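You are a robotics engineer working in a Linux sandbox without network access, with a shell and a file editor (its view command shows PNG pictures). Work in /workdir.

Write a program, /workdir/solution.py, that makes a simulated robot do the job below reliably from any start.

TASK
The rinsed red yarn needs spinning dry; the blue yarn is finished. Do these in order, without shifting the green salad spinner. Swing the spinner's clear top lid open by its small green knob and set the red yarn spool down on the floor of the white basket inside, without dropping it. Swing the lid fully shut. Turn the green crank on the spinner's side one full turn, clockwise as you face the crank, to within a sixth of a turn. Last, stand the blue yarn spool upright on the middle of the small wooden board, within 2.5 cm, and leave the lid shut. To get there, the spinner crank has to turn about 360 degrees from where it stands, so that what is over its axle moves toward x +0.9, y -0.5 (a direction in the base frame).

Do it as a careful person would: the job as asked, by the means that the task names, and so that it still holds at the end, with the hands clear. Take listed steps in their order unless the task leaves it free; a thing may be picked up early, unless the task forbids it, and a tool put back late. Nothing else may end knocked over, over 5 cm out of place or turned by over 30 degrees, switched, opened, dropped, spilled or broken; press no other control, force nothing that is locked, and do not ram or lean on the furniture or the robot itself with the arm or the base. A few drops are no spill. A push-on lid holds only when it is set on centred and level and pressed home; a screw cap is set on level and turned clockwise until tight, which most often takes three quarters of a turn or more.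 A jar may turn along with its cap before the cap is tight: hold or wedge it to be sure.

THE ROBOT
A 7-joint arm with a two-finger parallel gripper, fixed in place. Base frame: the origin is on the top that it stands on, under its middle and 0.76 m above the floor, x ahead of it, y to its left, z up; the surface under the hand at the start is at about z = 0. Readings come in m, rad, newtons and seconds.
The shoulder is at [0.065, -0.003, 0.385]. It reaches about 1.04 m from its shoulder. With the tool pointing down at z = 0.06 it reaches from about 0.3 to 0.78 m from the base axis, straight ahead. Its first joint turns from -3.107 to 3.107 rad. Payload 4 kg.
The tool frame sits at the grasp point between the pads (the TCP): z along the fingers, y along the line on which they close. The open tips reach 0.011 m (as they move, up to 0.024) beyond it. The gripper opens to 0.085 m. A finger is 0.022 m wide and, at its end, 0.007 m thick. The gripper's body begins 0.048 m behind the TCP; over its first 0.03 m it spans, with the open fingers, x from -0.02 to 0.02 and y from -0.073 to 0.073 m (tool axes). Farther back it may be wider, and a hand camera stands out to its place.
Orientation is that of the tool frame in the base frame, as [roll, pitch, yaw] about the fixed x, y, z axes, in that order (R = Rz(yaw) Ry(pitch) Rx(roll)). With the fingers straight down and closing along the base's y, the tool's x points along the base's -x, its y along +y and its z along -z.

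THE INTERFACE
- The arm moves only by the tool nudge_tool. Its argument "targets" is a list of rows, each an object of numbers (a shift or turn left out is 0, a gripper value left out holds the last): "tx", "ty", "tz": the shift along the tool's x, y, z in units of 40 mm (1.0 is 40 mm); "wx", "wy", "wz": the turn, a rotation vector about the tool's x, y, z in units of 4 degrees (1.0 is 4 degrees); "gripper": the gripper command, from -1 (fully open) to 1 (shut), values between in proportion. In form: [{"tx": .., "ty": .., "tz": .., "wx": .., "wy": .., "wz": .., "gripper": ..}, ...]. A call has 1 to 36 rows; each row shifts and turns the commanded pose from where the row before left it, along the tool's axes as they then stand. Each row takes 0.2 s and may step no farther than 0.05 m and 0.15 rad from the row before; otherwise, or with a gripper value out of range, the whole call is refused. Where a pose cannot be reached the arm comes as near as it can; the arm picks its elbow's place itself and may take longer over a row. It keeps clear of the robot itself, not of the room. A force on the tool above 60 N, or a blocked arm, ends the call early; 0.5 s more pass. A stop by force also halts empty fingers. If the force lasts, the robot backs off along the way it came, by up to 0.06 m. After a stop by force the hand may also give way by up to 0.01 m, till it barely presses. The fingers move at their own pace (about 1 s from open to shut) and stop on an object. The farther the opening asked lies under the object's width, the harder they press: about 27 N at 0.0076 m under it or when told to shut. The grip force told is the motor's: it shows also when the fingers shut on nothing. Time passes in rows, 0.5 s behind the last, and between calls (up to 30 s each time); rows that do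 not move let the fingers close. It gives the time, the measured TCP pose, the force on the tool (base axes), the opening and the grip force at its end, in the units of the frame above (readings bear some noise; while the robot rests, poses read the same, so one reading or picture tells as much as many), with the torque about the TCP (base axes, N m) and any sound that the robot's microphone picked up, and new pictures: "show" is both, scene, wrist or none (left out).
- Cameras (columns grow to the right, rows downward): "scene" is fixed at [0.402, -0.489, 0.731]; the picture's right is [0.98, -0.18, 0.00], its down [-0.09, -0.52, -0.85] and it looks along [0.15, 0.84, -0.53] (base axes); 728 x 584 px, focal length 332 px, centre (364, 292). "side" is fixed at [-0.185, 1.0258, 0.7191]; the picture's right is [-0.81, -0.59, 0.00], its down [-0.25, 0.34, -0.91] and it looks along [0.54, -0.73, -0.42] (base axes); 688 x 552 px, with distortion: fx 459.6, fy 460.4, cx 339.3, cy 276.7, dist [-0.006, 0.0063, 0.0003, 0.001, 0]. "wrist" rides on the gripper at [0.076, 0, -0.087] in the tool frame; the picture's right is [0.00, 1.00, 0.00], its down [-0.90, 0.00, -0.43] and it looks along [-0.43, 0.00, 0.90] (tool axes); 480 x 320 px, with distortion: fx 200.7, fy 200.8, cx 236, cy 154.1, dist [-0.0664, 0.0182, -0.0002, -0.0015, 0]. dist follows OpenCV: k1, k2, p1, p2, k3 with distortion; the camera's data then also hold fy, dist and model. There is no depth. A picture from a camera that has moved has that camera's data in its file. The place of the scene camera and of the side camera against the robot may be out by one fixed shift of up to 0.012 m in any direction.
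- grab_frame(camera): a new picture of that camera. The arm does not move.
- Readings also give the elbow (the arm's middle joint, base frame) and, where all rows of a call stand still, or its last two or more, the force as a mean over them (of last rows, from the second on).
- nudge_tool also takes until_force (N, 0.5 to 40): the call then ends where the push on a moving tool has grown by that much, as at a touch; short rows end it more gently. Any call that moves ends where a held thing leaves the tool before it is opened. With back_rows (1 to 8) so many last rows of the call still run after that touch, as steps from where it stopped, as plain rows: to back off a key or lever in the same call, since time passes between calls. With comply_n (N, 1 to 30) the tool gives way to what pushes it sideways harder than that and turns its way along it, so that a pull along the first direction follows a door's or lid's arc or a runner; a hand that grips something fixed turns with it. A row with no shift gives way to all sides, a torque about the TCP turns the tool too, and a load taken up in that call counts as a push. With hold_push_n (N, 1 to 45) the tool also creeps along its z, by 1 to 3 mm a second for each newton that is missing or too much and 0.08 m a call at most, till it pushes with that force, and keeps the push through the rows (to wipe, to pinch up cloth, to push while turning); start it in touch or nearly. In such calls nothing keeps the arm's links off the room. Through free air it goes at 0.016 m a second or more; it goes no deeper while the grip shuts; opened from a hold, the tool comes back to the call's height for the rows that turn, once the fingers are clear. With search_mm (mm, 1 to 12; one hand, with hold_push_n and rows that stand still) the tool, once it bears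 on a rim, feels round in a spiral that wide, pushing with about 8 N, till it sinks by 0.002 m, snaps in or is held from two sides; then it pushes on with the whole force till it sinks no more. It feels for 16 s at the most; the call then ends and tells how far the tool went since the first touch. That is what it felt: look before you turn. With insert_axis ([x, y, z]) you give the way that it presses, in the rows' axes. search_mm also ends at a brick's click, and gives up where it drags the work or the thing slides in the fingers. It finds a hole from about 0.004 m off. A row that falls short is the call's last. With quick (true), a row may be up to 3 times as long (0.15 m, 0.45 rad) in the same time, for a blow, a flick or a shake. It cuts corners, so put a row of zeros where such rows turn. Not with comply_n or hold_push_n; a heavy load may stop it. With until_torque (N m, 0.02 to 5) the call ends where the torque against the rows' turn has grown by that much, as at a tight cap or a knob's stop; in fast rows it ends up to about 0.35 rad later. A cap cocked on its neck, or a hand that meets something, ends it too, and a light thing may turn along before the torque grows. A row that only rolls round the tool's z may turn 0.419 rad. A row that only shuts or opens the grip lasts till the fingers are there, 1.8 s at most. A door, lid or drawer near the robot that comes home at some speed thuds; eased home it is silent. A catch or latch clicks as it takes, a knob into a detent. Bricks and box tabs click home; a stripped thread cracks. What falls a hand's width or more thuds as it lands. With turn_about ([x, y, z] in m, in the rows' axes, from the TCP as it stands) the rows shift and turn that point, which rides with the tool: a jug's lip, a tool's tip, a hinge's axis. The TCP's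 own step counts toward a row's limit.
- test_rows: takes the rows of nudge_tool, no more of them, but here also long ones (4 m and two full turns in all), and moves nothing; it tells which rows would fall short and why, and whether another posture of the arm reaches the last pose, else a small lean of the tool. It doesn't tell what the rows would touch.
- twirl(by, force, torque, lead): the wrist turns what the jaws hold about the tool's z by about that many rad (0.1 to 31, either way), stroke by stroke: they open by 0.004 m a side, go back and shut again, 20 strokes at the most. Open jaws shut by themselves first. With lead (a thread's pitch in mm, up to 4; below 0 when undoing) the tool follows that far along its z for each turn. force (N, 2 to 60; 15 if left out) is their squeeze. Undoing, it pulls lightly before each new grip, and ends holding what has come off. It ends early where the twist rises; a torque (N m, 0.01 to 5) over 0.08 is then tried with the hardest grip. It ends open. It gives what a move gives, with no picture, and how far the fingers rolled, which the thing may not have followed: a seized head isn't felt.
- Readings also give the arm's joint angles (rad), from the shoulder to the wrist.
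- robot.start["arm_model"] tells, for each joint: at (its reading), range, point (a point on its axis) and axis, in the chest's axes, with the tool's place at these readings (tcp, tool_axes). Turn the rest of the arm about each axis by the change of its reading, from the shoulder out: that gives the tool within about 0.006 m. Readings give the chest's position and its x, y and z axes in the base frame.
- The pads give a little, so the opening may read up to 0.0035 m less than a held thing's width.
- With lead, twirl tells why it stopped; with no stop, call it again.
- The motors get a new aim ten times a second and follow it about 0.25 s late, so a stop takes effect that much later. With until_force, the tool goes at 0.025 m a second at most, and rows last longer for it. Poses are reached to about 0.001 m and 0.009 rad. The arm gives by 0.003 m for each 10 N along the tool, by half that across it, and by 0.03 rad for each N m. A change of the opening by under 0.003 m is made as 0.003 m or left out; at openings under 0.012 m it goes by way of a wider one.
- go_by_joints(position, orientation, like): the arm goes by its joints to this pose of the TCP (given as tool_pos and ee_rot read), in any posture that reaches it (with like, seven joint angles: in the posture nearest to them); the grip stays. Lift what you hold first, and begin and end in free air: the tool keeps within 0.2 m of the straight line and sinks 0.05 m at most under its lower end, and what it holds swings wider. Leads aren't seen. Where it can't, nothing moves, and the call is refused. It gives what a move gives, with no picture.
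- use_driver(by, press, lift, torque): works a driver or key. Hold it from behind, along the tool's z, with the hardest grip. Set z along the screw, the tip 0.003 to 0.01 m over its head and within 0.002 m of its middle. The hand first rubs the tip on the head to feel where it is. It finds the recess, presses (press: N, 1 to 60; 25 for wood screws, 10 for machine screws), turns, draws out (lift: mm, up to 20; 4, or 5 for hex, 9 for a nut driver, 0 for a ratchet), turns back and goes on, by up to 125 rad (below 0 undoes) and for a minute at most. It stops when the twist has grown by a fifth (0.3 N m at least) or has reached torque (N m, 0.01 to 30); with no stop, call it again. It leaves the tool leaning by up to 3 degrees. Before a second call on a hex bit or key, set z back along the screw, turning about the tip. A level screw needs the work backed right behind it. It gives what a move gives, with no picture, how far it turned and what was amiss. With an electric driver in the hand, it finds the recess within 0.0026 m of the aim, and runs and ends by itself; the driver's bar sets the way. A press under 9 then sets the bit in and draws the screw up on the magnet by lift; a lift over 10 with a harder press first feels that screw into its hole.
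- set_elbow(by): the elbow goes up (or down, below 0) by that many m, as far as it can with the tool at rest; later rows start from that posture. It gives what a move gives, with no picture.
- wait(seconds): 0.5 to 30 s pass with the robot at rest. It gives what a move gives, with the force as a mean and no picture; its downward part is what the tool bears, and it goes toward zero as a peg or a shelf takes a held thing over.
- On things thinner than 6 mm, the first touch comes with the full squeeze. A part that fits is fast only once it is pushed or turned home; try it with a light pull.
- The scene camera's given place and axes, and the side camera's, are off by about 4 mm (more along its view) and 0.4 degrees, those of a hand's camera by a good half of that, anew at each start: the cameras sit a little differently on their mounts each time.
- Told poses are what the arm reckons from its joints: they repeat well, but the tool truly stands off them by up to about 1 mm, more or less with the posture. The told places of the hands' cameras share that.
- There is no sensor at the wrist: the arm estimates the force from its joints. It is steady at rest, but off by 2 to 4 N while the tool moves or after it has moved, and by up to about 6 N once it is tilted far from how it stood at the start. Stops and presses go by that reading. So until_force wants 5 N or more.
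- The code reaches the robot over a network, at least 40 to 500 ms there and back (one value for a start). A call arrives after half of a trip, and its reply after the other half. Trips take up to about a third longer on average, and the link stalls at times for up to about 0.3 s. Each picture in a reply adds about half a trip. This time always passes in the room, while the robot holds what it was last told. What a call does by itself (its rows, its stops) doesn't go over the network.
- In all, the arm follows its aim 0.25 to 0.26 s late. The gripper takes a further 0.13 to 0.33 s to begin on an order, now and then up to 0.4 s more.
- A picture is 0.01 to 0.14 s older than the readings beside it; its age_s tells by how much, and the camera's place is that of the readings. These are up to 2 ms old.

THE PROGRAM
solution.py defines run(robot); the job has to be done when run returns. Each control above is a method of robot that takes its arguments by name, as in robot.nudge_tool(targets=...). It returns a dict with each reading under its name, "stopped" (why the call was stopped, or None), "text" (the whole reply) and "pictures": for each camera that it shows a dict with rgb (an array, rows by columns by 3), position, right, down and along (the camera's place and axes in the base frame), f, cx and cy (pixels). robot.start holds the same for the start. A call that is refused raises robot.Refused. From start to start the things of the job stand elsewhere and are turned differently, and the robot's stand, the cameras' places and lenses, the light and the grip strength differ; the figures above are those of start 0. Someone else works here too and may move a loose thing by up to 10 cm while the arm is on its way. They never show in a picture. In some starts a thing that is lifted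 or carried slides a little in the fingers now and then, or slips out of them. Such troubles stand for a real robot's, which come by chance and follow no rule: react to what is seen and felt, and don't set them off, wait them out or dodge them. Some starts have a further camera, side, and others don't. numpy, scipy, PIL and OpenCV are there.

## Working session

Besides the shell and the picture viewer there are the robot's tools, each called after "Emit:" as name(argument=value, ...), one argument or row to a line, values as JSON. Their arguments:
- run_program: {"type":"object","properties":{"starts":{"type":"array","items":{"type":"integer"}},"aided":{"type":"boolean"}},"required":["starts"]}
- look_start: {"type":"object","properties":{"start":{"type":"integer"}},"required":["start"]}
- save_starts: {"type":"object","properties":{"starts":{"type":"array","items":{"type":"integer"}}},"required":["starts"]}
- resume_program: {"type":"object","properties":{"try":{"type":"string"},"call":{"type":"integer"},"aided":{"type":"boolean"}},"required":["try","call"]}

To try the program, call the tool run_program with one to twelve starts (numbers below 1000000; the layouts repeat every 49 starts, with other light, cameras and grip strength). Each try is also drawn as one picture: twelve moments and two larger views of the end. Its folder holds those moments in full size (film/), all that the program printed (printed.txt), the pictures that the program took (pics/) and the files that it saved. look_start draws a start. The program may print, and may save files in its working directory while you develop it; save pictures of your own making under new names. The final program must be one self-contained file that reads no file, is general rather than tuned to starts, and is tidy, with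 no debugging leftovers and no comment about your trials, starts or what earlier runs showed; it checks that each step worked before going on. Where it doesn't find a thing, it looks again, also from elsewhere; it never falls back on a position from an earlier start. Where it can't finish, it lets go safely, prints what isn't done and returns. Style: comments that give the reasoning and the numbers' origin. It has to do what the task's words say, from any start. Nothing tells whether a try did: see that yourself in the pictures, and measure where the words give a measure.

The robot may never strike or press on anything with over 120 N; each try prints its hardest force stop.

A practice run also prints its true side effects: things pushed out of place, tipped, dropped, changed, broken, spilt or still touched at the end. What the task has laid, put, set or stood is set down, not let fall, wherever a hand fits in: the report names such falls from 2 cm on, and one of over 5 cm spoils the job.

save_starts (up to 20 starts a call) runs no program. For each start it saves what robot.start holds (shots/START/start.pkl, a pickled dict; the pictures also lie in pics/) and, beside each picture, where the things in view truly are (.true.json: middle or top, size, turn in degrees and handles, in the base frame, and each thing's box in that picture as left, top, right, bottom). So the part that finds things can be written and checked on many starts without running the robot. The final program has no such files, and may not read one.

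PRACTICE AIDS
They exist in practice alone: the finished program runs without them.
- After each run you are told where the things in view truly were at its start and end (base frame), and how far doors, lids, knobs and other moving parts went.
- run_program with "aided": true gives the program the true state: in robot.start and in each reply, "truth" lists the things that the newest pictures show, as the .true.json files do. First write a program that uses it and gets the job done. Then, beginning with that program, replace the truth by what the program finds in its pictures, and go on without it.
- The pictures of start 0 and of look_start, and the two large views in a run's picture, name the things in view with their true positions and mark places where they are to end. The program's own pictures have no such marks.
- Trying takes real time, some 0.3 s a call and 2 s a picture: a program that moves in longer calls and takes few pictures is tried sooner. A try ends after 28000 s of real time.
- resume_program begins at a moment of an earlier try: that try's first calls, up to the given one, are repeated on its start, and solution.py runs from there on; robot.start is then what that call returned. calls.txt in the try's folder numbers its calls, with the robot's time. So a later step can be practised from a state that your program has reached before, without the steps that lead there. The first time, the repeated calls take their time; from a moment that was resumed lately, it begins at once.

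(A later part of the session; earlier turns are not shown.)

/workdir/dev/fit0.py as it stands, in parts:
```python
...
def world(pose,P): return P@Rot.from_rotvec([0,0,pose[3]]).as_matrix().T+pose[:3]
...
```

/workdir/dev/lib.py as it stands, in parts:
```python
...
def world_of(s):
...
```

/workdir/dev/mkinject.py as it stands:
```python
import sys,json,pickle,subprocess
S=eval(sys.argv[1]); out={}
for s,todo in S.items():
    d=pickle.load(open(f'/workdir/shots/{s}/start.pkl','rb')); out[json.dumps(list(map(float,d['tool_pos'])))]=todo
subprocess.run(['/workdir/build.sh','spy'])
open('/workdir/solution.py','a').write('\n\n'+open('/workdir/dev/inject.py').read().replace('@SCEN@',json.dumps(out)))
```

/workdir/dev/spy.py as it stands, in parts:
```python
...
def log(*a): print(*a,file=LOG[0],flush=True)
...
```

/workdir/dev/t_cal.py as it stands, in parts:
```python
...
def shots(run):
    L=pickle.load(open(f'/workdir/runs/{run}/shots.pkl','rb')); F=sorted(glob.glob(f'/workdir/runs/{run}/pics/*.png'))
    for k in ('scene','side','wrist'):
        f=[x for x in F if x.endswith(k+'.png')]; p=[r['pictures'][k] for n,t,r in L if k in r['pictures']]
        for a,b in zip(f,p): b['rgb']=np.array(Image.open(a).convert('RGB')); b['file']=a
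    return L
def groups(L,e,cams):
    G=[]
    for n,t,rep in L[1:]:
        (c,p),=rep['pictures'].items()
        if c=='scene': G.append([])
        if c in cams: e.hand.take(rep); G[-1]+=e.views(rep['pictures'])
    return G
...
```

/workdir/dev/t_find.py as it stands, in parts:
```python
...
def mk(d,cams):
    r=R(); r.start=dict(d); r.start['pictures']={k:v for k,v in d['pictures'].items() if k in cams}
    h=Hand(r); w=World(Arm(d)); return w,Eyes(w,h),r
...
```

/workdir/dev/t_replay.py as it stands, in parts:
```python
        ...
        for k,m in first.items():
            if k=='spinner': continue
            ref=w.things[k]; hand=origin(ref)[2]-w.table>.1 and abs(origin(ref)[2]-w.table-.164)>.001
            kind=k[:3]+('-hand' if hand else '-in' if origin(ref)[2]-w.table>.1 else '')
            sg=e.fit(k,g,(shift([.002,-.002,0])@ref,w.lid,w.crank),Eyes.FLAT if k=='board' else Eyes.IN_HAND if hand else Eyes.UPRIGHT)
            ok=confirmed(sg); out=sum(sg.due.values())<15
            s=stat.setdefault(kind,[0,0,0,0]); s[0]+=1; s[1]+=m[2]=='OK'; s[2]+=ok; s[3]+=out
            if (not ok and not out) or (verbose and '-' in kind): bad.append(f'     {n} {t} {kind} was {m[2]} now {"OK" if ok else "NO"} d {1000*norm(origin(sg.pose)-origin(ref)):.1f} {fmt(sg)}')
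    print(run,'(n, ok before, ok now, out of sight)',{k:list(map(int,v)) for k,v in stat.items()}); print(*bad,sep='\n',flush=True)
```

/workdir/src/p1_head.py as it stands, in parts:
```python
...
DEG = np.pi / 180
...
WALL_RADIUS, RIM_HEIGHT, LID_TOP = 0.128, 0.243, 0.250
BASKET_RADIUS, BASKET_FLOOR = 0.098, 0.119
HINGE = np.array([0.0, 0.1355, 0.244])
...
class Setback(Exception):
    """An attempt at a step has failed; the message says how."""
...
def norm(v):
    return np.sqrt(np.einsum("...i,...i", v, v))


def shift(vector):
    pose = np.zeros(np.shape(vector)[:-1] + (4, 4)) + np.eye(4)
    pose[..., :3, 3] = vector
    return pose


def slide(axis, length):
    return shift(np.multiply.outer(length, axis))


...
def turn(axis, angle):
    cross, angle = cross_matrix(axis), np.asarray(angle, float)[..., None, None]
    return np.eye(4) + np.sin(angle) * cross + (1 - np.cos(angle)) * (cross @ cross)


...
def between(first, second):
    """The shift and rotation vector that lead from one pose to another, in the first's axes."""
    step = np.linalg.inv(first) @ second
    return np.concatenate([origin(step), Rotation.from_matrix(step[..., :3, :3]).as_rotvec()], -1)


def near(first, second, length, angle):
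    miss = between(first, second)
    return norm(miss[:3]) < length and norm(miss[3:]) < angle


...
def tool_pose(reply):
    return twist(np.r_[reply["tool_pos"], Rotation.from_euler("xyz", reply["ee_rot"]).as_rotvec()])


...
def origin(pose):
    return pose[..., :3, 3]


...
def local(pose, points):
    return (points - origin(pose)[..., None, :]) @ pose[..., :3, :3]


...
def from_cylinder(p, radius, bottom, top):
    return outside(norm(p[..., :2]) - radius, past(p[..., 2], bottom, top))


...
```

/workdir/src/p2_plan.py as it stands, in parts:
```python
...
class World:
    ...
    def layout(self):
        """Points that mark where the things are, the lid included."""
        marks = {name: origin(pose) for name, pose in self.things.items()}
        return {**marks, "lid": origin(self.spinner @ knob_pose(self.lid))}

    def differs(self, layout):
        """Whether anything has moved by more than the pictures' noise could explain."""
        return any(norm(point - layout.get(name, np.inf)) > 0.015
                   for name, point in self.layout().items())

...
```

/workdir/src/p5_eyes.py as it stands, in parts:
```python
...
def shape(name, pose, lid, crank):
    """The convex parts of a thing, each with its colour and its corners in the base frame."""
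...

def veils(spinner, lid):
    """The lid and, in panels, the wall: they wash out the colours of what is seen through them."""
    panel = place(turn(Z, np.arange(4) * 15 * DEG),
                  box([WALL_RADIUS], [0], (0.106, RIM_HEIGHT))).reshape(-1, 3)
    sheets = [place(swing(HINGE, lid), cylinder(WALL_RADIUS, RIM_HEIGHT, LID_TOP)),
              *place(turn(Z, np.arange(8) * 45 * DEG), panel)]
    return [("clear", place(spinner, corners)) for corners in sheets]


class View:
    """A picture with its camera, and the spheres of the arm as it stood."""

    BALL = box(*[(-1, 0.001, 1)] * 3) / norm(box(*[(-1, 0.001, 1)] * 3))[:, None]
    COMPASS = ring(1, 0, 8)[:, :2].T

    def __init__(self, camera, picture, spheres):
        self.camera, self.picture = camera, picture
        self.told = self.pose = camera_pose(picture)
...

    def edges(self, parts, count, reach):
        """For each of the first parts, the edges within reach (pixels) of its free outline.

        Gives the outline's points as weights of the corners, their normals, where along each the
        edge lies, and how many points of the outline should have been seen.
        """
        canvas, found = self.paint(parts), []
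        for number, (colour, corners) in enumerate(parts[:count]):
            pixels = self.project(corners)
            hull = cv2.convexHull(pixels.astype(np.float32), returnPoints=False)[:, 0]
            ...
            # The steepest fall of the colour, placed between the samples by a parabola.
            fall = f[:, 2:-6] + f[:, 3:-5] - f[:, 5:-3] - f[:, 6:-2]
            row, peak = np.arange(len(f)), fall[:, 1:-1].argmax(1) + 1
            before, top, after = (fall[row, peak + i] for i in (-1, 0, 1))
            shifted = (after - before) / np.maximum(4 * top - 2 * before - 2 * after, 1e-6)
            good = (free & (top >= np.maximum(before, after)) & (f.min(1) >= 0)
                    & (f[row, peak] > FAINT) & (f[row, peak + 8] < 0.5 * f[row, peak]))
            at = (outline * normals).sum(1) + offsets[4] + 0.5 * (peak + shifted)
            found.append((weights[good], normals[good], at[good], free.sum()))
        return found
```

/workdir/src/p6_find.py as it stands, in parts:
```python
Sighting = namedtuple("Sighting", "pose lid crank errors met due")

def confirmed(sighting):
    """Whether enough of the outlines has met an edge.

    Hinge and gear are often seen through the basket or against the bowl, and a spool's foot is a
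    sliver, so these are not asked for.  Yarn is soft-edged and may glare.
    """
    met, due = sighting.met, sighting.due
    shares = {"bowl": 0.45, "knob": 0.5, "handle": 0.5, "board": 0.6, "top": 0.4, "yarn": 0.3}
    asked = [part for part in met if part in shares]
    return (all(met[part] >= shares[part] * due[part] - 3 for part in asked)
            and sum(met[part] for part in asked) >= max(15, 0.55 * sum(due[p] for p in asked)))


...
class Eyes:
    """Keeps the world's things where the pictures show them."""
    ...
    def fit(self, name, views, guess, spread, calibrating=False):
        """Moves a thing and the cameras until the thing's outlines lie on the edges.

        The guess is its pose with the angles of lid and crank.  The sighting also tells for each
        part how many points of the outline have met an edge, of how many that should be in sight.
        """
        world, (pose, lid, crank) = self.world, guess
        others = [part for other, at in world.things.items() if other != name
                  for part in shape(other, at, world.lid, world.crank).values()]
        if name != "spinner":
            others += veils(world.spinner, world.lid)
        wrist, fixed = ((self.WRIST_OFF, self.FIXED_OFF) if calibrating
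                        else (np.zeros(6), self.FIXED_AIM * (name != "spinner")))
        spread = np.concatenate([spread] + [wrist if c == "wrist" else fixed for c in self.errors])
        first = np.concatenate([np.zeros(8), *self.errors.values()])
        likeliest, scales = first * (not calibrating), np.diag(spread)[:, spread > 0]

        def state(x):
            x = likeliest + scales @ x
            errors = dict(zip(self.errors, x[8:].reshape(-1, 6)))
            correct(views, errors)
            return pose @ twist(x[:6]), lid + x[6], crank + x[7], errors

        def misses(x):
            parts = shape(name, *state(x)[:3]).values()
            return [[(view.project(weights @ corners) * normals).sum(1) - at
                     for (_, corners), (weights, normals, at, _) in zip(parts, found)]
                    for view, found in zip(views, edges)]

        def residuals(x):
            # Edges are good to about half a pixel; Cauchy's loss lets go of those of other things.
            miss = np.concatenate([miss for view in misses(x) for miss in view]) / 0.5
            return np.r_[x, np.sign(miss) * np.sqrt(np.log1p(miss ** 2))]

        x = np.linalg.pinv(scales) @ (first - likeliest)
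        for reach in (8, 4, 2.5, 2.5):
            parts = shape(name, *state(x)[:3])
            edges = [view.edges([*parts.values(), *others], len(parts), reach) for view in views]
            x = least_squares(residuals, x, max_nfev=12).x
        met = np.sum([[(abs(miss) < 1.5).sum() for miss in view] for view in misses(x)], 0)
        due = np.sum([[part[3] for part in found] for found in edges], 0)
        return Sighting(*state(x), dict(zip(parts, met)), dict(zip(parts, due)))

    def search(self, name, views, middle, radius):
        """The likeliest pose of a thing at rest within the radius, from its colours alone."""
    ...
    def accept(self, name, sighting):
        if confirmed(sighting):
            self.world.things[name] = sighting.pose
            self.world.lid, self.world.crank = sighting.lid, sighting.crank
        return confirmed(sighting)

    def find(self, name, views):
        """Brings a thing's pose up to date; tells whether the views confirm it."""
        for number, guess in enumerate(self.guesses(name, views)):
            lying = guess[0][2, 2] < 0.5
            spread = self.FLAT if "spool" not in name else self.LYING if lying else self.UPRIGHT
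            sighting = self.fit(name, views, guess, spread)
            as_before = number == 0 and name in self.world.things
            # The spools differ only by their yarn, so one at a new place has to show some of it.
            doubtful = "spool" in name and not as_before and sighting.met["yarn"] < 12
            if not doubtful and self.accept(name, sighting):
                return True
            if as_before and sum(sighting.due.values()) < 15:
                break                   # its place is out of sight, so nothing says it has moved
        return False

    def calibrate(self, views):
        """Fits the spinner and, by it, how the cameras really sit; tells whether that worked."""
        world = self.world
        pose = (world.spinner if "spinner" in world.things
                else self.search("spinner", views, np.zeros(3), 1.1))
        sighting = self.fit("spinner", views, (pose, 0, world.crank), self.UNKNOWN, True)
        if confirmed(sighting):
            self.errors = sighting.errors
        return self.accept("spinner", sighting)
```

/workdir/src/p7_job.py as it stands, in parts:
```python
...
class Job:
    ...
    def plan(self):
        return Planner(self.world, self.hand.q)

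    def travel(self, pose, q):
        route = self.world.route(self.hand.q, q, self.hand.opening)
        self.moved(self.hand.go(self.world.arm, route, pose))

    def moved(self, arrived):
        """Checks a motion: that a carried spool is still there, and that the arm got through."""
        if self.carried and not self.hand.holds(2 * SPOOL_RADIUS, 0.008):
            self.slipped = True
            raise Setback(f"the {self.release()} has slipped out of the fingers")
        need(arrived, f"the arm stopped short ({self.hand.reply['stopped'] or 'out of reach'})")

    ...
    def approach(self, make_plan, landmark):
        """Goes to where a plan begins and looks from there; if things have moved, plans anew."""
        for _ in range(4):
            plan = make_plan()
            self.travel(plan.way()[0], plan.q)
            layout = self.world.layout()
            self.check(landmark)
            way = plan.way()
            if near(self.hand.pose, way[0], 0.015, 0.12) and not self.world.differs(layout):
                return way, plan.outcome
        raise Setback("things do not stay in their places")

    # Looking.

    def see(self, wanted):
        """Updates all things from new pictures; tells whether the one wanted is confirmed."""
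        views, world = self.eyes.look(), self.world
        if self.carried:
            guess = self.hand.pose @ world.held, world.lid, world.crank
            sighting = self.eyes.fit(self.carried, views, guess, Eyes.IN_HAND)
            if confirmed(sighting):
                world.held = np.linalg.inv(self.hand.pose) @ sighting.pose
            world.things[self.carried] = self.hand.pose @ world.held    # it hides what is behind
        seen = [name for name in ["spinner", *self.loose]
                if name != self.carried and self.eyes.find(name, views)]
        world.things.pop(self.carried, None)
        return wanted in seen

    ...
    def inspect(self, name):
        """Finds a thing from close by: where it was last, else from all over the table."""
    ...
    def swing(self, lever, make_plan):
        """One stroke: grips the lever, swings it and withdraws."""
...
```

View /tmp/crop.png

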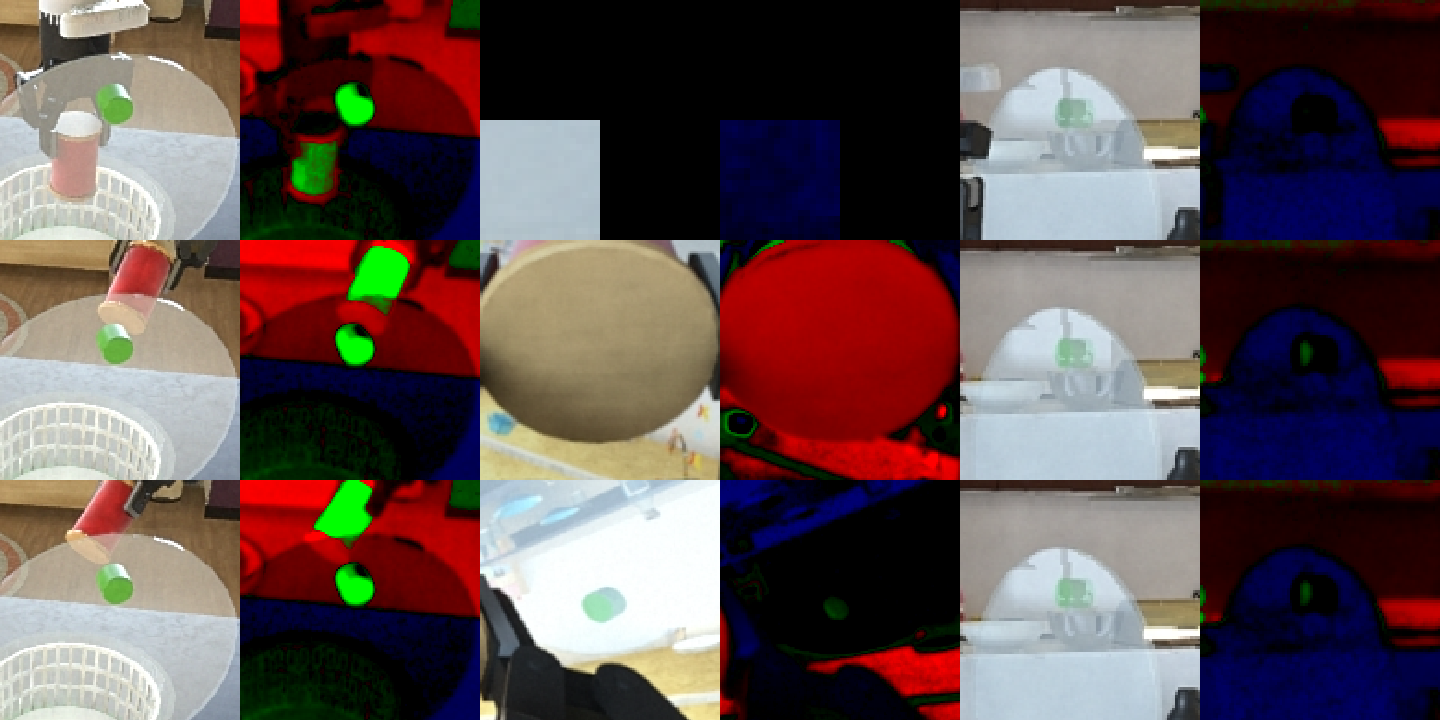

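```bash
cd /workdir && python - <<'E'
p='src/p5_eyes.py'; s=open(p).read()
a=s.index('def veils('); b=s.index('class View:')
s=s[:a]+s[b:]
s=s.replace('''    def edges(self, parts, count, reach):
''','''    def veiled(self, points, spinner, lid):
        """Which points are seen through the lid or the basket's wall; both may wash out colours."""
        def crossing(pose):
            p = local(pose @ slide(Z, RIM_HEIGHT), np.vstack([origin(self.pose), points]))
            share = p[0, 2] / (p[0, 2] - p[1:, 2:])
            return np.where(p[0, 2] * p[1:, 2] < 0, norm(p[0] + share * (p[1:] - p[0])), np.inf)

        in_basket = from_cylinder(local(spinner, points), BASKET_RADIUS, 0, RIM_HEIGHT) < 0
        return ((crossing(spinner @ swing(HINGE, lid)) < WALL_RADIUS)
                | in_basket & (crossing(spinner) > BASKET_RADIUS))

    def edges(self, parts, count, reach, spinner, lid):
''')
s=s.replace('''            found.append((weights[good], normals[good], at[good], free.sum()))
''','''            due = good | free & ~self.veiled(weights @ corners, spinner, lid)
            found.append((weights[good], normals[good], at[good], due.sum()))
''')
open(p,'w').write(s)
p='src/p6_find.py'; s=open(p).read()
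s=s.replace('"pose lid crank errors met due"','"pose lid crank errors met due close"')
s=s.replace('''        if name != "spinner":
            others += veils(world.spinner, world.lid)
''','')
s=s.replace('''        part how many points of the outline have met an edge, of how many that should be in sight.
''','''        part how many points of the outline have met an edge, of how many that should be in sight,
        and how many of all these the wrist camera has given.
''')
s=s.replace('''        for reach in (8, 4, 2.5, 2.5):
            parts = shape(name, *state(x)[:3])
            edges = [view.edges([*parts.values(), *others], len(parts), reach) for view in views]
            x = least_squares(residuals, x, max_nfev=12).x
        met = np.sum([[(abs(miss) < 1.5).sum() for miss in view] for view in misses(x)], 0)
        due = np.sum([[part[3] for part in found] for found in edges], 0)
        return Sighting(*state(x), dict(zip(parts, met)), dict(zip(parts, due)))
''','''        # A loose thing last seen from afar may be 0.02 off, which is 20 pixels from close by.
        spinner, farthest = (pose, ()) if name == "spinner" else (world.spinner, FAR)
        for reach in (*farthest, 8, 4, 2.5, 2.5):
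            parts = shape(name, *state(x)[:3])
            edges = [view.edges([*parts.values(), *others], len(parts), reach, spinner, lid)
                     for view in views]
            x = least_squares(residuals, x, max_nfev=12).x
        met = np.array([[(abs(miss) < 1.5).sum() for miss in view] for view in misses(x)])
        due = np.sum([[part[3] for part in found] for found in edges], 0)
        return Sighting(*state(x), dict(zip(parts, met.sum(0))), dict(zip(parts, due)),
                        met[[view.camera == "wrist" for view in views]].sum())
''')
s='FAR=(20,)\n'+s
open(p,'w').write(s)
E
cat > dev/t_reach.py <<'E'
# how well loose things are caught from a guess that is 15 mm off, per first reach
import sys,re
from t_cal import *
import lib
cams=['scene','wrist']+([] if 'two' in sys.argv[1] else ['side'])
for run in sys.argv[2:]:
    L=shots(run); w,e,r=mk(L[0][2],cams); G=groups(L,e,cams); heads=[(n,t,rep) for n,t,rep in L[1:] if 'scene' in rep['pictures']]
    _,true=world_of(int(run.split('start')[1])%49); V=[]; res={}; rng=np.random.default_rng(1); seen=set()
    for g,(n,t,rep) in zip(G,heads):
        if t=='survey' and len(V)<5*len(cams): V+=g; e.calibrate(V); continue
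        if t.startswith('load_red') and 'put' not in t and 'red put' not in seen: k='red spool'
        elif t.startswith('stand_blue/put') and 'blue put' not in seen: k='board'
        elif t.startswith('stand_blue') and 'blue put' not in seen: k='blue spool'
        else:
            if 'load_red/put' in t: seen.add('red put')
            continue
        for m in ('board','red spool','blue spool'): w.things[m]=shift([0,0,w.table-true.table])@true.things[m]
        if k!='red spool': w.things.pop('red spool')
        if k=='board':
            seen.add('blue put'); l=[x for x in open(f'/workdir/runs/{run}/log.txt').read().split('stand_blue/put')[1:] if 'fit blue' in x][0]
            w.things['blue spool']=shift(np.array(re.search(r'fit blue spool .. \d+ \[(.*?)\]',l)[1].split(),float))
        w.lid=92*DEG*(k=='red spool'); ref=w.things[k]
        for off in (0.003,0.012,0.02):
            for a in rng.uniform(0,6.3)+np.array([0,2.1,4.2]):
                for far in ((),(14,),(20,)):
                    lib.FAR=far
                    sg=e.fit(k,g,(shift([off*np.cos(a),off*np.sin(a),0])@ref,w.lid,0),Eyes.FLAT if k=='board' else Eyes.UPRIGHT)
                    print(run,k[:3],off,far[0] if far else 0,int(confirmed(sg)),'%.1f'%(1000*norm(origin(sg.pose)-origin(ref))),sg.close,flush=True)
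E
cd dev && R=(020_start160 018_start995 018_start19619 017_start16 018_start61 018_start357 018_start2712 020_start35); (for r in ${R[@]:0:4}; do python t_reach.py n $r; done > /tmp/a.txt 2>&1 & for r in ${R[@]:4:4}; do python t_reach.py n $r; done > /tmp/b.txt 2>&1; wait); cat > sum_reach.py <<'E'
import collections,numpy as np
D=collections.defaultdict(list)
for f in ('/tmp/a.txt','/tmp/b.txt'):
    for l in open(f):
        p=l.split()
        if len(p)!=7: print(l,end=''); continue
        D[p[1],p[2],int(p[3])].append((int(p[4]),float(p[5]),int(p[6])))
for k in sorted(D):
    a=np.array(D[k]); ok=a[:,0]>0
    print(k,'n',len(a),'rejected',(~ok).sum(),'ok but >5mm',(ok&(a[:,1]>5)).sum(),'of them close',(ok&(a[:,1]>5)&(a[:,2]>=15)).sum(),'max %.0f'%a[ok,1].max())
E
python sum_reach.py
```

```text
('blu', '0.003', 0) n 57 rejected 0 ok but >5mm 0 of them close 0 max 4
('blu', '0.003', 14) n 57 rejected 0 ok but >5mm 0 of them close 0 max 4
('blu', '0.003', 20) n 57 rejected 0 ok but >5mm 0 of them close 0 max 4
('blu', '0.012', 0) n 57 rejected 0 ok but >5mm 0 of them close 0 max 4
('blu', '0.012', 14) n 57 rejected 0 ok but >5mm 0 of them close 0 max 4
('blu', '0.012', 20) n 57 rejected 0 ok but >5mm 0 of them close 0 max 4
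('blu', '0.02', 0) n 57 rejected 11 ok but >5mm 12 of them close 4 max 23
('blu', '0.02', 14) n 57 rejected 3 ok but >5mm 1 of them close 0 max 15
('blu', '0.02', 20) n 57 rejected 0 ok but >5mm 1 of them close 0 max 10
('boa', '0.003', 0) n 24 rejected 0 ok but >5mm 0 of them close 0 max 3
('boa', '0.003', 14) n 24 rejected 0 ok but >5mm 0 of them close 0 max 3
('boa', '0.003', 20) n 24 rejected 0 ok but >5mm 0 of them close 0 max 3
('boa', '0.012', 0) n 24 rejected 0 ok but >5mm 1 of them close 1 max 12
('boa', '0.012', 14) n 24 rejected 0 ok but >5mm 0 of them close 0 max 3
('boa', '0.012', 20) n 24 rejected 0 ok but >5mm 0 of them close 0 max 3
('boa', '0.02', 0) n 24 rejected 2 ok but >5mm 9 of them close 8 max 16
('boa', '0.02', 14) n 24 rejected 0 ok but >5mm 3 of them close 3 max 16
('boa', '0.02', 20) n 24 rejected 0 ok but >5mm 1 of them close 1 max 7
('red', '0.003', 0) n 48 rejected 0 ok but >5mm 0 of them close 0 max 3
('red', '0.003', 14) n 48 rejected 0 ok but >5mm 0 of them close 0 max 3
('red', '0.003', 20) n 48 rejected 0 ok but >5mm 0 of them close 0 max 3
('red', '0.012', 0) n 48 rejected 0 ok but >5mm 1 of them close 0 max 12
('red', '0.012', 14) n 48 rejected 0 ok but >5mm 0 of them close 0 max 3
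('red', '0.012', 20) n 48 rejected 0 ok but >5mm 0 of them close 0 max 3
('red', '0.02', 0) n 48 rejected 7 ok but >5mm 9 of them close 0 max 24
('red', '0.02', 14) n 48 rejected 3 ok but >5mm 1 of them close 0 max 22
('red', '0.02', 20) n 48 rejected 2 ok but >5mm 0 of them close 0 max 3
```

```bash
cd /workdir && python - <<'E'
p='src/p6_find.py'; s=open(p).read()
s=s.replace('FAR=(20,)\n','').replace('(world.spinner, FAR)','(world.spinner, (20,))')
old=s[s.index('            as_before = number == 0'):s.index('    def calibrate(')]
new='''            as_before = number == 0 and name in self.world.things
            # From afar a loose thing is placed only to 0.02, which is no reason to think it moved.
            if (as_before and name != "spinner" and sighting.close < 15
                    and near(guess[0], sighting.pose, 0.02, 0.1)):
                sighting = sighting._replace(pose=guess[0])
            # The spools differ only by their yarn, so one at a new place has to show some of it.
            doubtful = "spool" in name and not as_before and sighting.met["yarn"] < 12
            if not doubtful and self.accept(name, sighting):
                return True
            if as_before and sum(sighting.due.values()) < 15:
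                break                   # its place is out of sight, so nothing says it has moved
        return False

'''
s=s.replace(old,new)
open(p,'w').write(s)
p='src/p7_job.py'; s=open(p).read()
old=s[s.index('            layout = self.world.layout()\n'):s.index('        raise Setback("things do not stay')]
new='''            layout = self.world.layout()
            if not self.see(landmark):
                self.inspect(landmark)
                if not self.world.differs(layout):
                    self.travel(plan.way()[0], plan.q)
            way = plan.way()
            if near(self.hand.pose, way[0], 0.015, 0.12) and not self.world.differs(layout):
                return way, plan.outcome
'''
s=s.replace(old,new)
open(p,'w').write(s)
p='dev/t_replay.py'; s=open(p).read()
s=s.replace("            if k=='spinner': continue\n","            if k!='spinner' and t.startswith('turn_crank'): continue\n").replace("if origin(ref)[2]-w.table>.1 else '')","if origin(ref)[2]-w.table>.1 else '')").replace("Eyes.FLAT if k=='board' else","Eyes.FLAT if 'spool' not in k else").replace("(shift([.002,-.002,0])@ref,w.lid,w.crank)","(shift([.002,-.002,0])@ref,w.lid,w.crank)")
s=s.replace("if (not ok and not out) or","if (not ok and not out) or (ok and hand and norm(origin(sg.pose)-origin(ref))>.002) or")
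open(p,'w').write(s)
E
cd dev && R=($(ls ../runs | grep -E '^(017|018|020)_')); N=${#R[@]}; (for r in ${R[@]:0:11}; do python t_replay.py n $r; done > /tmp/a.txt 2>&1 & for r in ${R[@]:11}; do python t_replay.py n $r; done > /tmp/b.txt 2>&1; wait; cat /tmp/a.txt /tmp/b.txt | grep -v '^$' | sed 's/(n, ok before, ok now, out of sight)//')
```

```text
Still running in the background as job /tmp/bash_jobs.1000/4af6f5ccd9a2 (pid 7708).
```

```bash
for i in $(seq 1 110); do [ -f /tmp/bash_jobs.1000/4af6f5ccd9a2/rc ] && break; sleep 5; done; cat /tmp/a.txt /tmp/b.txt | grep -v '^$' | sed 's/(n, ok before, ok now, out of sight)//'
```

```text
017_start11  {'spi': [20, 20, 20, 0], 'boa': [13, 13, 13, 0], 'red': [4, 4, 4, 0], 'blu': [12, 12, 12, 0], 'red-hand': [1, 1, 1, 0], 'red-in': [2, 1, 2, 0], 'blu-hand': [1, 1, 1, 0]}
017_start16  {'spi': [62, 62, 62, 0], 'boa': [55, 41, 55, 0], 'red': [6, 6, 6, 0], 'blu': [54, 7, 54, 0], 'red-hand': [4, 4, 4, 0], 'red-in': [2, 1, 2, 0], 'blu-hand': [1, 1, 1, 0]}
     79 load_red/put/approach/check/see red-hand was OK now OK d 3.2 to 49/55 fo 11/15 ya 34/36
     87 load_red/put/approach/check/see red-hand was OK now OK d 2.9 to 51/55 fo 9/11 ya 34/37
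     229 stand_blue/put/approach/check/see blu-hand was OK now OK d 5.2 to 50/51 fo 12/15 ya 34/45
017_start27  {'spi': [19, 19, 19, 0], 'boa': [12, 12, 12, 0], 'red': [4, 4, 4, 0], 'blu': [11, 11, 11, 0], 'red-hand': [1, 1, 1, 0], 'red-in': [1, 1, 1, 0], 'blu-hand': [1, 1, 1, 0]}
017_start32  {'spi': [22, 22, 22, 0], 'boa': [13, 13, 13, 0], 'red': [4, 4, 4, 0], 'blu': [12, 11, 12, 0], 'red-hand': [1, 1, 1, 0], 'red-in': [1, 1, 1, 0], 'blu-hand': [1, 1, 1, 0]}
017_start6  {'spi': [37, 37, 37, 0], 'boa': [13, 13, 13, 0], 'red': [4, 4, 4, 0], 'blu': [12, 12, 12, 0], 'red-hand': [1, 1, 1, 0], 'red-in': [2, 1, 2, 0], 'blu-hand': [1, 1, 1, 0]}
     67 load_red/put/approach/check/see red-hand was OK now OK d 2.1 to 56/64 fo 13/13 ya 39/40
017_start9  {'spi': [20, 20, 20, 0], 'boa': [13, 13, 13, 0], 'red': [4, 4, 4, 0], 'blu': [12, 12, 12, 0], 'red-hand': [1, 1, 1, 0], 'red-in': [2, 1, 2, 0], 'blu-hand': [1, 1, 1, 0]}
018_start122521  {'spi': [19, 19, 19, 0], 'boa': [12, 12, 12, 0], 'red': [4, 4, 4, 0], 'blu': [11, 11, 11, 0], 'red-hand': [1, 1, 1, 0], 'red-in': [1, 1, 1, 0], 'blu-hand': [1, 1, 1, 0]}
018_start160  {'spi': [6, 6, 6, 0], 'boa': [6, 6, 6, 0], 'red': [4, 4, 4, 0], 'blu': [6, 6, 6, 0], 'red-hand': [1, 1, 1, 0], 'red-in': [1, 0, 1, 0]}
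018_start19619  {'spi': [19, 19, 19, 0], 'boa': [12, 12, 12, 0], 'red': [4, 4, 4, 0], 'blu': [11, 11, 11, 0], 'red-hand': [1, 1, 1, 0], 'red-in': [1, 1, 1, 0], 'blu-hand': [1, 1, 1, 0]}
018_start2712  {'spi': [19, 19, 19, 0], 'boa': [12, 12, 12, 0], 'red': [4, 4, 4, 0], 'blu': [11, 11, 11, 0], 'red-hand': [1, 1, 1, 0], 'red-in': [1, 1, 1, 0], 'blu-hand': [1, 1, 1, 0]}
018_start343022  {'spi': [20, 20, 20, 0], 'boa': [13, 13, 13, 0], 'red': [4, 4, 4, 0], 'blu': [12, 12, 12, 0], 'red-hand': [1, 1, 1, 0], 'red-in': [2, 1, 2, 0], 'blu-hand': [1, 1, 1, 0]}
018_start357  {'spi': [19, 19, 19, 0], 'boa': [12, 12, 12, 0], 'red': [4, 4, 4, 0], 'blu': [11, 11, 11, 0], 'red-hand': [1, 1, 1, 0], 'red-in': [1, 1, 1, 0], 'blu-hand': [1, 1, 1, 0]}
018_start54459  {'spi': [19, 19, 19, 0], 'boa': [12, 12, 12, 0], 'red': [4, 4, 4, 0], 'blu': [11, 11, 11, 0], 'red-hand': [1, 1, 1, 0], 'red-in': [1, 1, 1, 0], 'blu-hand': [1, 1, 1, 0]}
018_start61  {'spi': [19, 19, 19, 0], 'boa': [12, 12, 12, 0], 'red': [4, 4, 4, 0], 'blu': [11, 11, 11, 0], 'red-hand': [1, 1, 1, 0], 'red-in': [1, 1, 1, 0], 'blu-hand': [1, 1, 1, 0]}
018_start6388  {'spi': [20, 20, 20, 0], 'boa': [12, 12, 12, 0], 'red': [4, 4, 4, 0], 'blu': [11, 11, 11, 0], 'red-hand': [1, 1, 1, 0], 'red-in': [1, 1, 1, 0], 'blu-hand': [1, 1, 1, 0]}
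018_start735024  {'spi': [14, 14, 14, 0], 'boa': [14, 14, 14, 0], 'red': [4, 4, 4, 0], 'blu': [14, 14, 14, 0], 'red-hand': [1, 0, 1, 0], 'red-in': [9, 0, 7, 2]}
018_start931016  {'spi': [19, 19, 19, 0], 'boa': [12, 12, 12, 0], 'red': [4, 4, 4, 0], 'blu': [11, 11, 11, 0], 'red-hand': [1, 1, 1, 0], 'red-in': [1, 1, 1, 0], 'blu-hand': [1, 1, 1, 0]}
018_start995  {'spi': [21, 19, 21, 0], 'boa': [14, 14, 14, 0], 'red': [4, 4, 4, 0], 'blu': [13, 13, 13, 0], 'red-hand': [3, 3, 2, 0], 'red-in': [1, 1, 1, 0], 'blu-hand': [1, 1, 1, 0]}
     61 load_red/put/approach/check/inspect/close_by/see red-hand was OK now NO d 8.0 to 22/58 fo 20/52 ya 23/103
020_start160  {'spi': [23, 23, 23, 0], 'boa': [16, 16, 16, 0], 'red': [4, 4, 4, 0], 'blu': [14, 14, 14, 0], 'red-hand': [1, 1, 1, 0], 'red-in': [1, 1, 1, 0], 'blu-hand': [2, 2, 2, 0]}
020_start34  {'spi': [64, 26, 64, 0], 'boa': [64, 64, 64, 0], 'red': [4, 4, 4, 0], 'blu': [64, 64, 64, 0], 'red-hand': [60, 59, 34, 0]}
     73 load_red/put/approach/approach/check/inspect/close_by/see red-hand was OK now NO d 11.7 to 14/67 fo 10/92 ya 17/70
     83 load_red/put/approach/approach/check/inspect/close_by/see red-hand was OK now NO d 12.2 to 16/79 fo 2/75 ya 13/65
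     93 load_red/put/approach/approach/check/inspect/close_by/see red-hand was OK now NO d 9.5 to 7/72 fo 6/92 ya 12/61
     103 load_red/put/approach/approach/check/inspect/close_by/see red-hand was OK now NO d 14.2 to 17/85 fo 0/42 ya 0/29
     117 load_red/put/approach/approach/check/inspect/close_by/see red-hand was OK now NO d 4.3 to 13/81 fo 10/83 ya 12/79
     141 load_red/put/approach/approach/check/inspect/close_by/see red-hand was OK now NO d 11.5 to 11/81 fo 16/89 ya 10/77
     149 load_red/put/approach/approach/check/inspect/close_by/see red-hand was OK now NO d 12.8 to 14/85 fo 0/43 ya 0/33
     162 load_red/put/approach/approach/check/inspect/close_by/see red-hand was OK now NO d 14.4 to 10/80 fo 18/83 ya 15/83
     185 load_red/put/approach/approach/check/inspect/close_by/see red-hand was OK now NO d 15.8 to 18/88 fo 11/79 ya 15/84
     195 load_red/put/approach/approach/check/inspect/close_by/see red-hand was OK now NO d 16.4 to 13/78 fo 7/84 ya 15/74
     204 load_red/put/approach/approach/check/inspect/close_by/see red-hand was OK now NO d 16.7 to 20/80 fo 1/39 ya 0/46
     216 load_red/put/approach/approach/check/inspect/close_by/see red-hand was OK now NO d 3.6 to 13/71 fo 7/81 ya 9/78
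     226 load_red/put/approach/approach/check/inspect/close_by/see red-hand was NO now NO d 11.1 to 6/80 fo 34/35 ya 21/30
     241 load_red/put/approach/approach/check/inspect/close_by/see red-hand was OK now NO d 10.0 to 10/68 fo 5/92 ya 13/60
     266 load_red/put/approach/approach/check/inspect/close_by/see red-hand was OK now NO d 15.7 to 17/89 fo 13/84 ya 15/81
     277 load_red/put/approach/approach/check/inspect/close_by/see red-hand was OK now NO d 15.3 to 16/81 fo 4/82 ya 9/63
     299 load_red/put/approach/approach/check/inspect/close_by/see red-hand was OK now NO d 7.9 to 11/81 fo 20/81 ya 10/84
     321 load_red/put/approach/approach/check/inspect/close_by/see red-hand was OK now NO d 6.7 to 12/80 fo 4/79 ya 17/84
     342 load_red/put/approach/approach/check/inspect/close_by/see red-hand was OK now NO d 12.8 to 4/65 fo 5/91 ya 17/65
     367 load_red/put/approach/approach/check/inspect/close_by/see red-hand was OK now NO d 10.8 to 10/70 fo 6/91 ya 2/51
     389 load_red/put/approach/approach/check/inspect/close_by/see red-hand was OK now NO d 13.4 to 16/76 fo 11/91 ya 13/68
     411 load_red/put/approach/approach/check/inspect/close_by/see red-hand was OK now NO d 11.5 to 13/82 fo 16/80 ya 11/80
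     428 load_red/put/approach/approach/check/see red-hand was OK now OK d 2.5 to 41/71 fo 53/55 ya 57/82
     434 load_red/put/approach/approach/check/inspect/close_by/see red-hand was OK now NO d 6.4 to 6/74 fo 18/81 ya 10/87
     442 load_red/put/approach/approach/check/inspect/close_by/see red-hand was OK now NO d 12.8 to 1/98 fo 1/6 ya 2/7
     455 load_red/put/approach/approach/check/inspect/close_by/see red-hand was OK now NO d 10.5 to 11/79 fo 10/92 ya 22/71
     471 load_red/put/approach/approach/check/see red-hand was OK now OK d 2.6 to 41/72 fo 53/55 ya 57/80
     477 load_red/put/approach/approach/check/inspect/close_by/see red-hand was OK now NO d 9.7 to 12/80 fo 20/79 ya 12/83
020_start35  {'spi': [19, 19, 19, 0], 'boa': [12, 12, 12, 0], 'red': [4, 4, 4, 0], 'blu': [11, 11, 11, 0], 'red-hand': [1, 1, 1, 0], 'red-in': [1, 1, 1, 0], 'blu-hand': [1, 1, 1, 0]}
020_start735024  {'spi': [19, 19, 19, 0], 'boa': [12, 12, 12, 0], 'red': [4, 4, 4, 0], 'blu': [11, 11, 11, 0], 'red-hand': [1, 1, 1, 0], 'red-in': [1, 1, 1, 0], 'blu-hand': [1, 1, 1, 0]}
```

```bash
cd /workdir && python - <<'E'
p='src/p6_find.py'; s=open(p).read()
s=s.replace('''    def find(self, name, views):
        """Brings a thing's pose up to date; tells whether the views confirm it."""
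''','''    def find(self, name, views, slack=0):
        """Brings a thing's pose up to date; tells whether the views confirm it.

        Unless the wrist camera has seen it, a change by less than slack is taken for noise.
        """
''')
s=s.replace('''            # From afar a loose thing is placed only to 0.02, which is no reason to think it moved.
            if (as_before and name != "spinner" and sighting.close < 15
                    and near(guess[0], sighting.pose, 0.02, 0.1)):
''','''            if as_before and sighting.close < FEW and near(guess[0], sighting.pose, slack, 0.1):
''')
s=s.replace('sighting.met["yarn"] < 12','sighting.met["yarn"] < FEW').replace('sum(sighting.due.values()) < 15','sum(sighting.due.values()) < FEW').replace('max(15, 0.55','max(FEW, 0.55')
s=s.replace('''errors met due close")
''','''errors met due close")
# Points of an outline lie 3 pixels apart; fewer than so many may meet an edge by chance.
FEW = 15
''')
open(p,'w').write(s)
p='src/p7_job.py'; s=open(p).read()
s=s.replace('''        seen = [name for name in ["spinner", *self.loose]
                if name != self.carried and self.eyes.find(name, views)]
''','''        # The fixed cameras are calibrated by the spinner; other things they place only to 0.02.
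        seen = [name for name in ["spinner", *self.loose] if name != self.carried
                and self.eyes.find(name, views, 0 if name == "spinner" else 0.02)]
''')
open(p,'w').write(s)
E
cat > dev/t_hand.py <<'E'
# in-hand fits from the true held pose, as it is and after a slide
import sys,re
from t_cal import *
cams=['scene','wrist']+([] if 'two' in sys.argv[1] else ['side'])
for run in sys.argv[2:]:
    L=shots(run); w,e,r=mk(L[0][2],cams); G=groups(L,e,cams); heads=[(n,t,rep) for n,t,rep in L[1:] if 'scene' in rep['pictures']]
    _,true=world_of(int(run.split('start')[1])%49); V=[]; log=open(f'/workdir/runs/{run}/log.txt').read(); held={}; out=[]
    for g,(n,t,rep) in zip(G,heads):
        if t=='survey' and len(V)<5*len(cams): V+=g; e.calibrate(V); continue
        if '/put' not in t or len(out)>=12: continue
        k='red spool' if t.startswith('load_red') else 'blue spool'; T=tool_pose(rep); w.lid=92*DEG*(k[0]=='r')
        w.things['board']=true.things['board']
        if k not in held:
            l=[x for x in log.split(t.split('/')[0]+'/put')[1:] if 'fit '+k in x][0]; P=np.array(re.search(r'fit %s .. \d+ \[(.*?)\]'%k,l)[1].split(),float)
            held[k]=np.linalg.inv(T)@e.fit(k,g,(shift(P),w.lid,0),Eyes.IN_HAND).pose
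        o=[]
        for d in (np.eye(4),shift([.004,0,-.008])@turn(Y,8*DEG),shift([-.004,0,-.012])@turn(Y,-6*DEG)):
            sg=e.fit(k,g,(T@d@held[k],w.lid,0),Eyes.IN_HAND); b=between(T@held[k],sg.pose)
            o.append('%s%.0f/%.0f'%('' if confirmed(sg) else 'NO',1000*norm(b[:3]),norm(b[3:5])/DEG))
        out.append(k[0]+':'+','.join(o))
    print(run,*out,flush=True)
E
cd dev; (for r in 020_start34 018_start61 018_start357 018_start2712; do python t_hand.py n $r; done > /tmp/a.txt 2>&1 & for r in 018_start995 017_start16 020_start160 020_start35 020_start735024 018_start19619; do python t_hand.py n $r; done > /tmp/b.txt 2>&1; wait; cat /tmp/a.txt /tmp/b.txt)
```

```text
020_start34 r:0/0,0/0,0/0 r:3/0,3/0,NO16/15 r:1/0,1/0,1/0 r:3/1,3/1,NO14/2 r:0/1,0/1,0/1 r:6/0,7/0,11/0 r:2/1,2/1,NO16/2 r:3/0,3/0,NO16/1 r:4/1,NO8/0,NO15/6 r:2/1,2/1,2/1 r:2/0,2/1,NO16/1 r:7/0,NO8/0,NO8/0
018_start61 r:0/0,0/0,0/0 b:0/0,0/0,0/0
018_start357 r:0/0,0/0,0/0 b:0/0,0/0,NO12/11
018_start2712 r:0/0,0/0,11/7 b:0/0,0/0,4/1
018_start995 r:0/0,2/4,0/0 r:2/1,2/1,2/1 r:0/0,0/0,0/0 b:0/0,0/0,0/0
017_start16 r:1/1,0/0,0/0 r:4/5,3/5,4/5 r:1/1,1/1,1/2 r:2/3,2/3,2/3 b:0/0,0/0,5/0
020_start160 r:0/0,0/0,0/0 b:0/0,0/0,0/0 b:3/5,3/5,3/5
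020_start35 r:0/0,0/0,9/0 b:0/0,0/0,0/0
020_start735024 r:0/0,0/0,2/4 b:0/0,0/0,NO5/1
018_start19619 r:0/0,0/0,0/0 b:0/0,0/0,0/0
```

```bash
cd /workdir/dev && (python t_find.py scene,wrist,side $(seq 0 2 35) > /tmp/a.txt 2>&1 & python t_find.py scene,wrist $(seq 1 2 35) > /tmp/b.txt 2>&1; wait; cat /tmp/a.txt /tmp/b.txt | cut -c1-200)
```

```text
0 11s spi 12mm -0°  | boa 10mm -0°  | red 10mm  0°  | (MISSED) blu 12mm  0° to 53/53 fo 5/5 ya 14/33
2 11s spi  7mm  0°  | boa  8mm -1°  | red  8mm  0°  | blu  6mm  0° 
4 10s spi  3mm -0°  | boa  3mm -0°  | red  4mm  0°  | blu  2mm  0° 
6 10s spi 10mm -0°  | boa  9mm  0°  | red 10mm  0°  | blu  7mm  0° 
8 10s spi  4mm -0°  | boa  8mm  0°  | red  5mm  0°  | blu  4mm  0° 
10 10s spi  6mm  0°  | boa  5mm  1°  | red  5mm  0°  | blu  5mm  0° 
12 10s spi  4mm -0°  | boa  7mm -0°  | red  4mm  0°  | blu  7mm  0° 
14 10s spi 10mm -0°  | boa  6mm  1°  | red 12mm  0°  | blu  7mm  0° 
16 10s spi  5mm -0°  | boa 12mm -1°  | red  9mm  0°  | blu  8mm  0° 
18 10s spi 10mm -0°  | boa 13mm -0°  | red 10mm  0°  | blu 16mm  0° 
20 10s spi  3mm -0°  | boa  5mm  0°  | red  1mm  0°  | blu  4mm  0° 
22 10s spi  4mm  0°  | boa  4mm  0°  | red  4mm  0°  | blu  5mm  0° 
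24 10s spi  4mm -0°  | boa  5mm -0°  | red  4mm  0°  | blu  5mm  0° 
26 10s spi  5mm  0°  | boa  5mm  1°  | red  4mm  0°  | blu  3mm  0° 
28 10s spi  4mm  0°  | boa  5mm -0°  | red  4mm  0°  | blu  6mm  0° 
30 10s spi  8mm -0°  | boa  9mm  0°  | red  9mm  0°  | blu 10mm  0° 
32 11s spi  5mm -0°  | boa  6mm -0°  | red  6mm  0°  | blu  6mm  0° 
34 11s spi  8mm  0°  | (lost) boa 253mm 25° bo 11/133 | red  8mm  0°  | blu  7mm  0° 
1 9s spi  7mm -0°  | boa 10mm  0°  | red  9mm  0°  | blu  9mm  0° 
3 7s spi  3mm -0°  | boa  3mm  0°  | red  3mm  0°  | blu  3mm  0° 
5 7s spi  7mm -0°  | boa  8mm  1°  | red  8mm  0°  | blu  7mm  0° 
7 7s spi  3mm -1°  | boa  3mm -1°  | red  3mm  0°  | blu  3mm  0° 
9 7s spi  7mm  0°  | boa  3mm  0°  | red  7mm  0°  | blu  4mm  0° 
11 6s spi  4mm  0°  | boa  7mm  1°  | (MISSED) red  5mm  0° to 18/18 fo 0/0 ya 8/9 | blu  9mm  0° 
13 6s spi  1mm -0°  | boa  5mm -1°  | red  3mm  0°  | blu  4mm  0° 
15 7s spi  4mm  0°  | boa  7mm  0°  | red  8mm  0°  | blu 11mm  0° 
17 7s spi  3mm -0°  | boa  3mm  1°  | red  4mm  0°  | (MISSED) blu  2mm  0° to 56/56 fo 12/12 ya 13/31
19 6s spi  7mm -0°  | boa  6mm -0°  | red  7mm  0°  | blu  7mm  0° 
21 6s spi  4mm -1°  | boa  7mm  3°  | (MISSED) red  4mm  0° to 19/25 fo 0/0 ya 11/17 | (MISSED) blu  4mm  0° to 31/45 fo 2/9 ya 13/39
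23 6s spi  2mm -0°  | boa  1mm  0°  | red  3mm  0°  | blu  1mm  0° 
25 6s spi  6mm -0°  | boa  5mm  0°  | red  5mm  0°  | blu  3mm  0° 
27 6s spi  4mm -0°  | boa  8mm  1°  | red  5mm  0°  | blu  9mm  0° 
29 7s spi  0mm  0°  | boa  6mm  0°  | red  5mm  0°  | (lost) blu 429mm 90° to 2/5 fo 1/17 ya 3/42
31 7s spi  4mm  0°  | boa  5mm  0°  | red  5mm  0°  | (lost) blu 307mm  0° to 32/33 fo 0/0 ya 0/34
33 7s spi  5mm -0°  | boa  5mm  0°  | red  6mm  0°  | blu  5mm  0° 
35 7s spi  6mm  0°  | boa  8mm  1°  | red  7mm  0°  | blu  7mm  0° 
```

```bash
cd /workdir && sed -i 's/sighting.met\["yarn"\] < FEW$/sighting.met["yarn"] < FEW \/ 2/' src/p6_find.py && grep -n 'FEW' src/p6_find.py && python dev/mkinject.py "{34:['drop3 red','drop3 blue']}" && python -m py_compile solution.py; python -c "
import random
random.seed(5); L=list(range(36)); random.shuffle(L)
print([k+49*random.randrange(1,20000) for k in L], L)"
```

```text
3:FEW = 15
16:            and sum(met[part] for part in asked) >= max(FEW, 0.55 * sum(due[p] for p in asked)))
171:            if as_before and sighting.close < FEW and near(guess[0], sighting.pose, slack, 0.1):
174:            doubtful = "spool" in name and not as_before and sighting.met["yarn"] < FEW / 2
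177:            if as_before and sum(sighting.due.values()) < FEW:
1444 solution.py
[266341, 267352, 464539, 503635, 319417, 865860, 328848, 291725, 316158, 615369, 479780, 34657, 579966, 666208, 266534, 233981, 423605, 104649, 532893, 483900, 968404, 941155, 5470, 956985, 542588, 106039, 497698, 570637, 491490, 771953, 507076, 296724, 772682, 758798, 282850, 91548] [26, 8, 19, 13, 35, 30, 9, 28, 10, 27, 21, 14, 2, 4, 23, 6, 0, 34, 18, 25, 17, 12, 31, 15, 11, 3, 5, 32, 20, 7, 24, 29, 1, 33, 22, 16]
```

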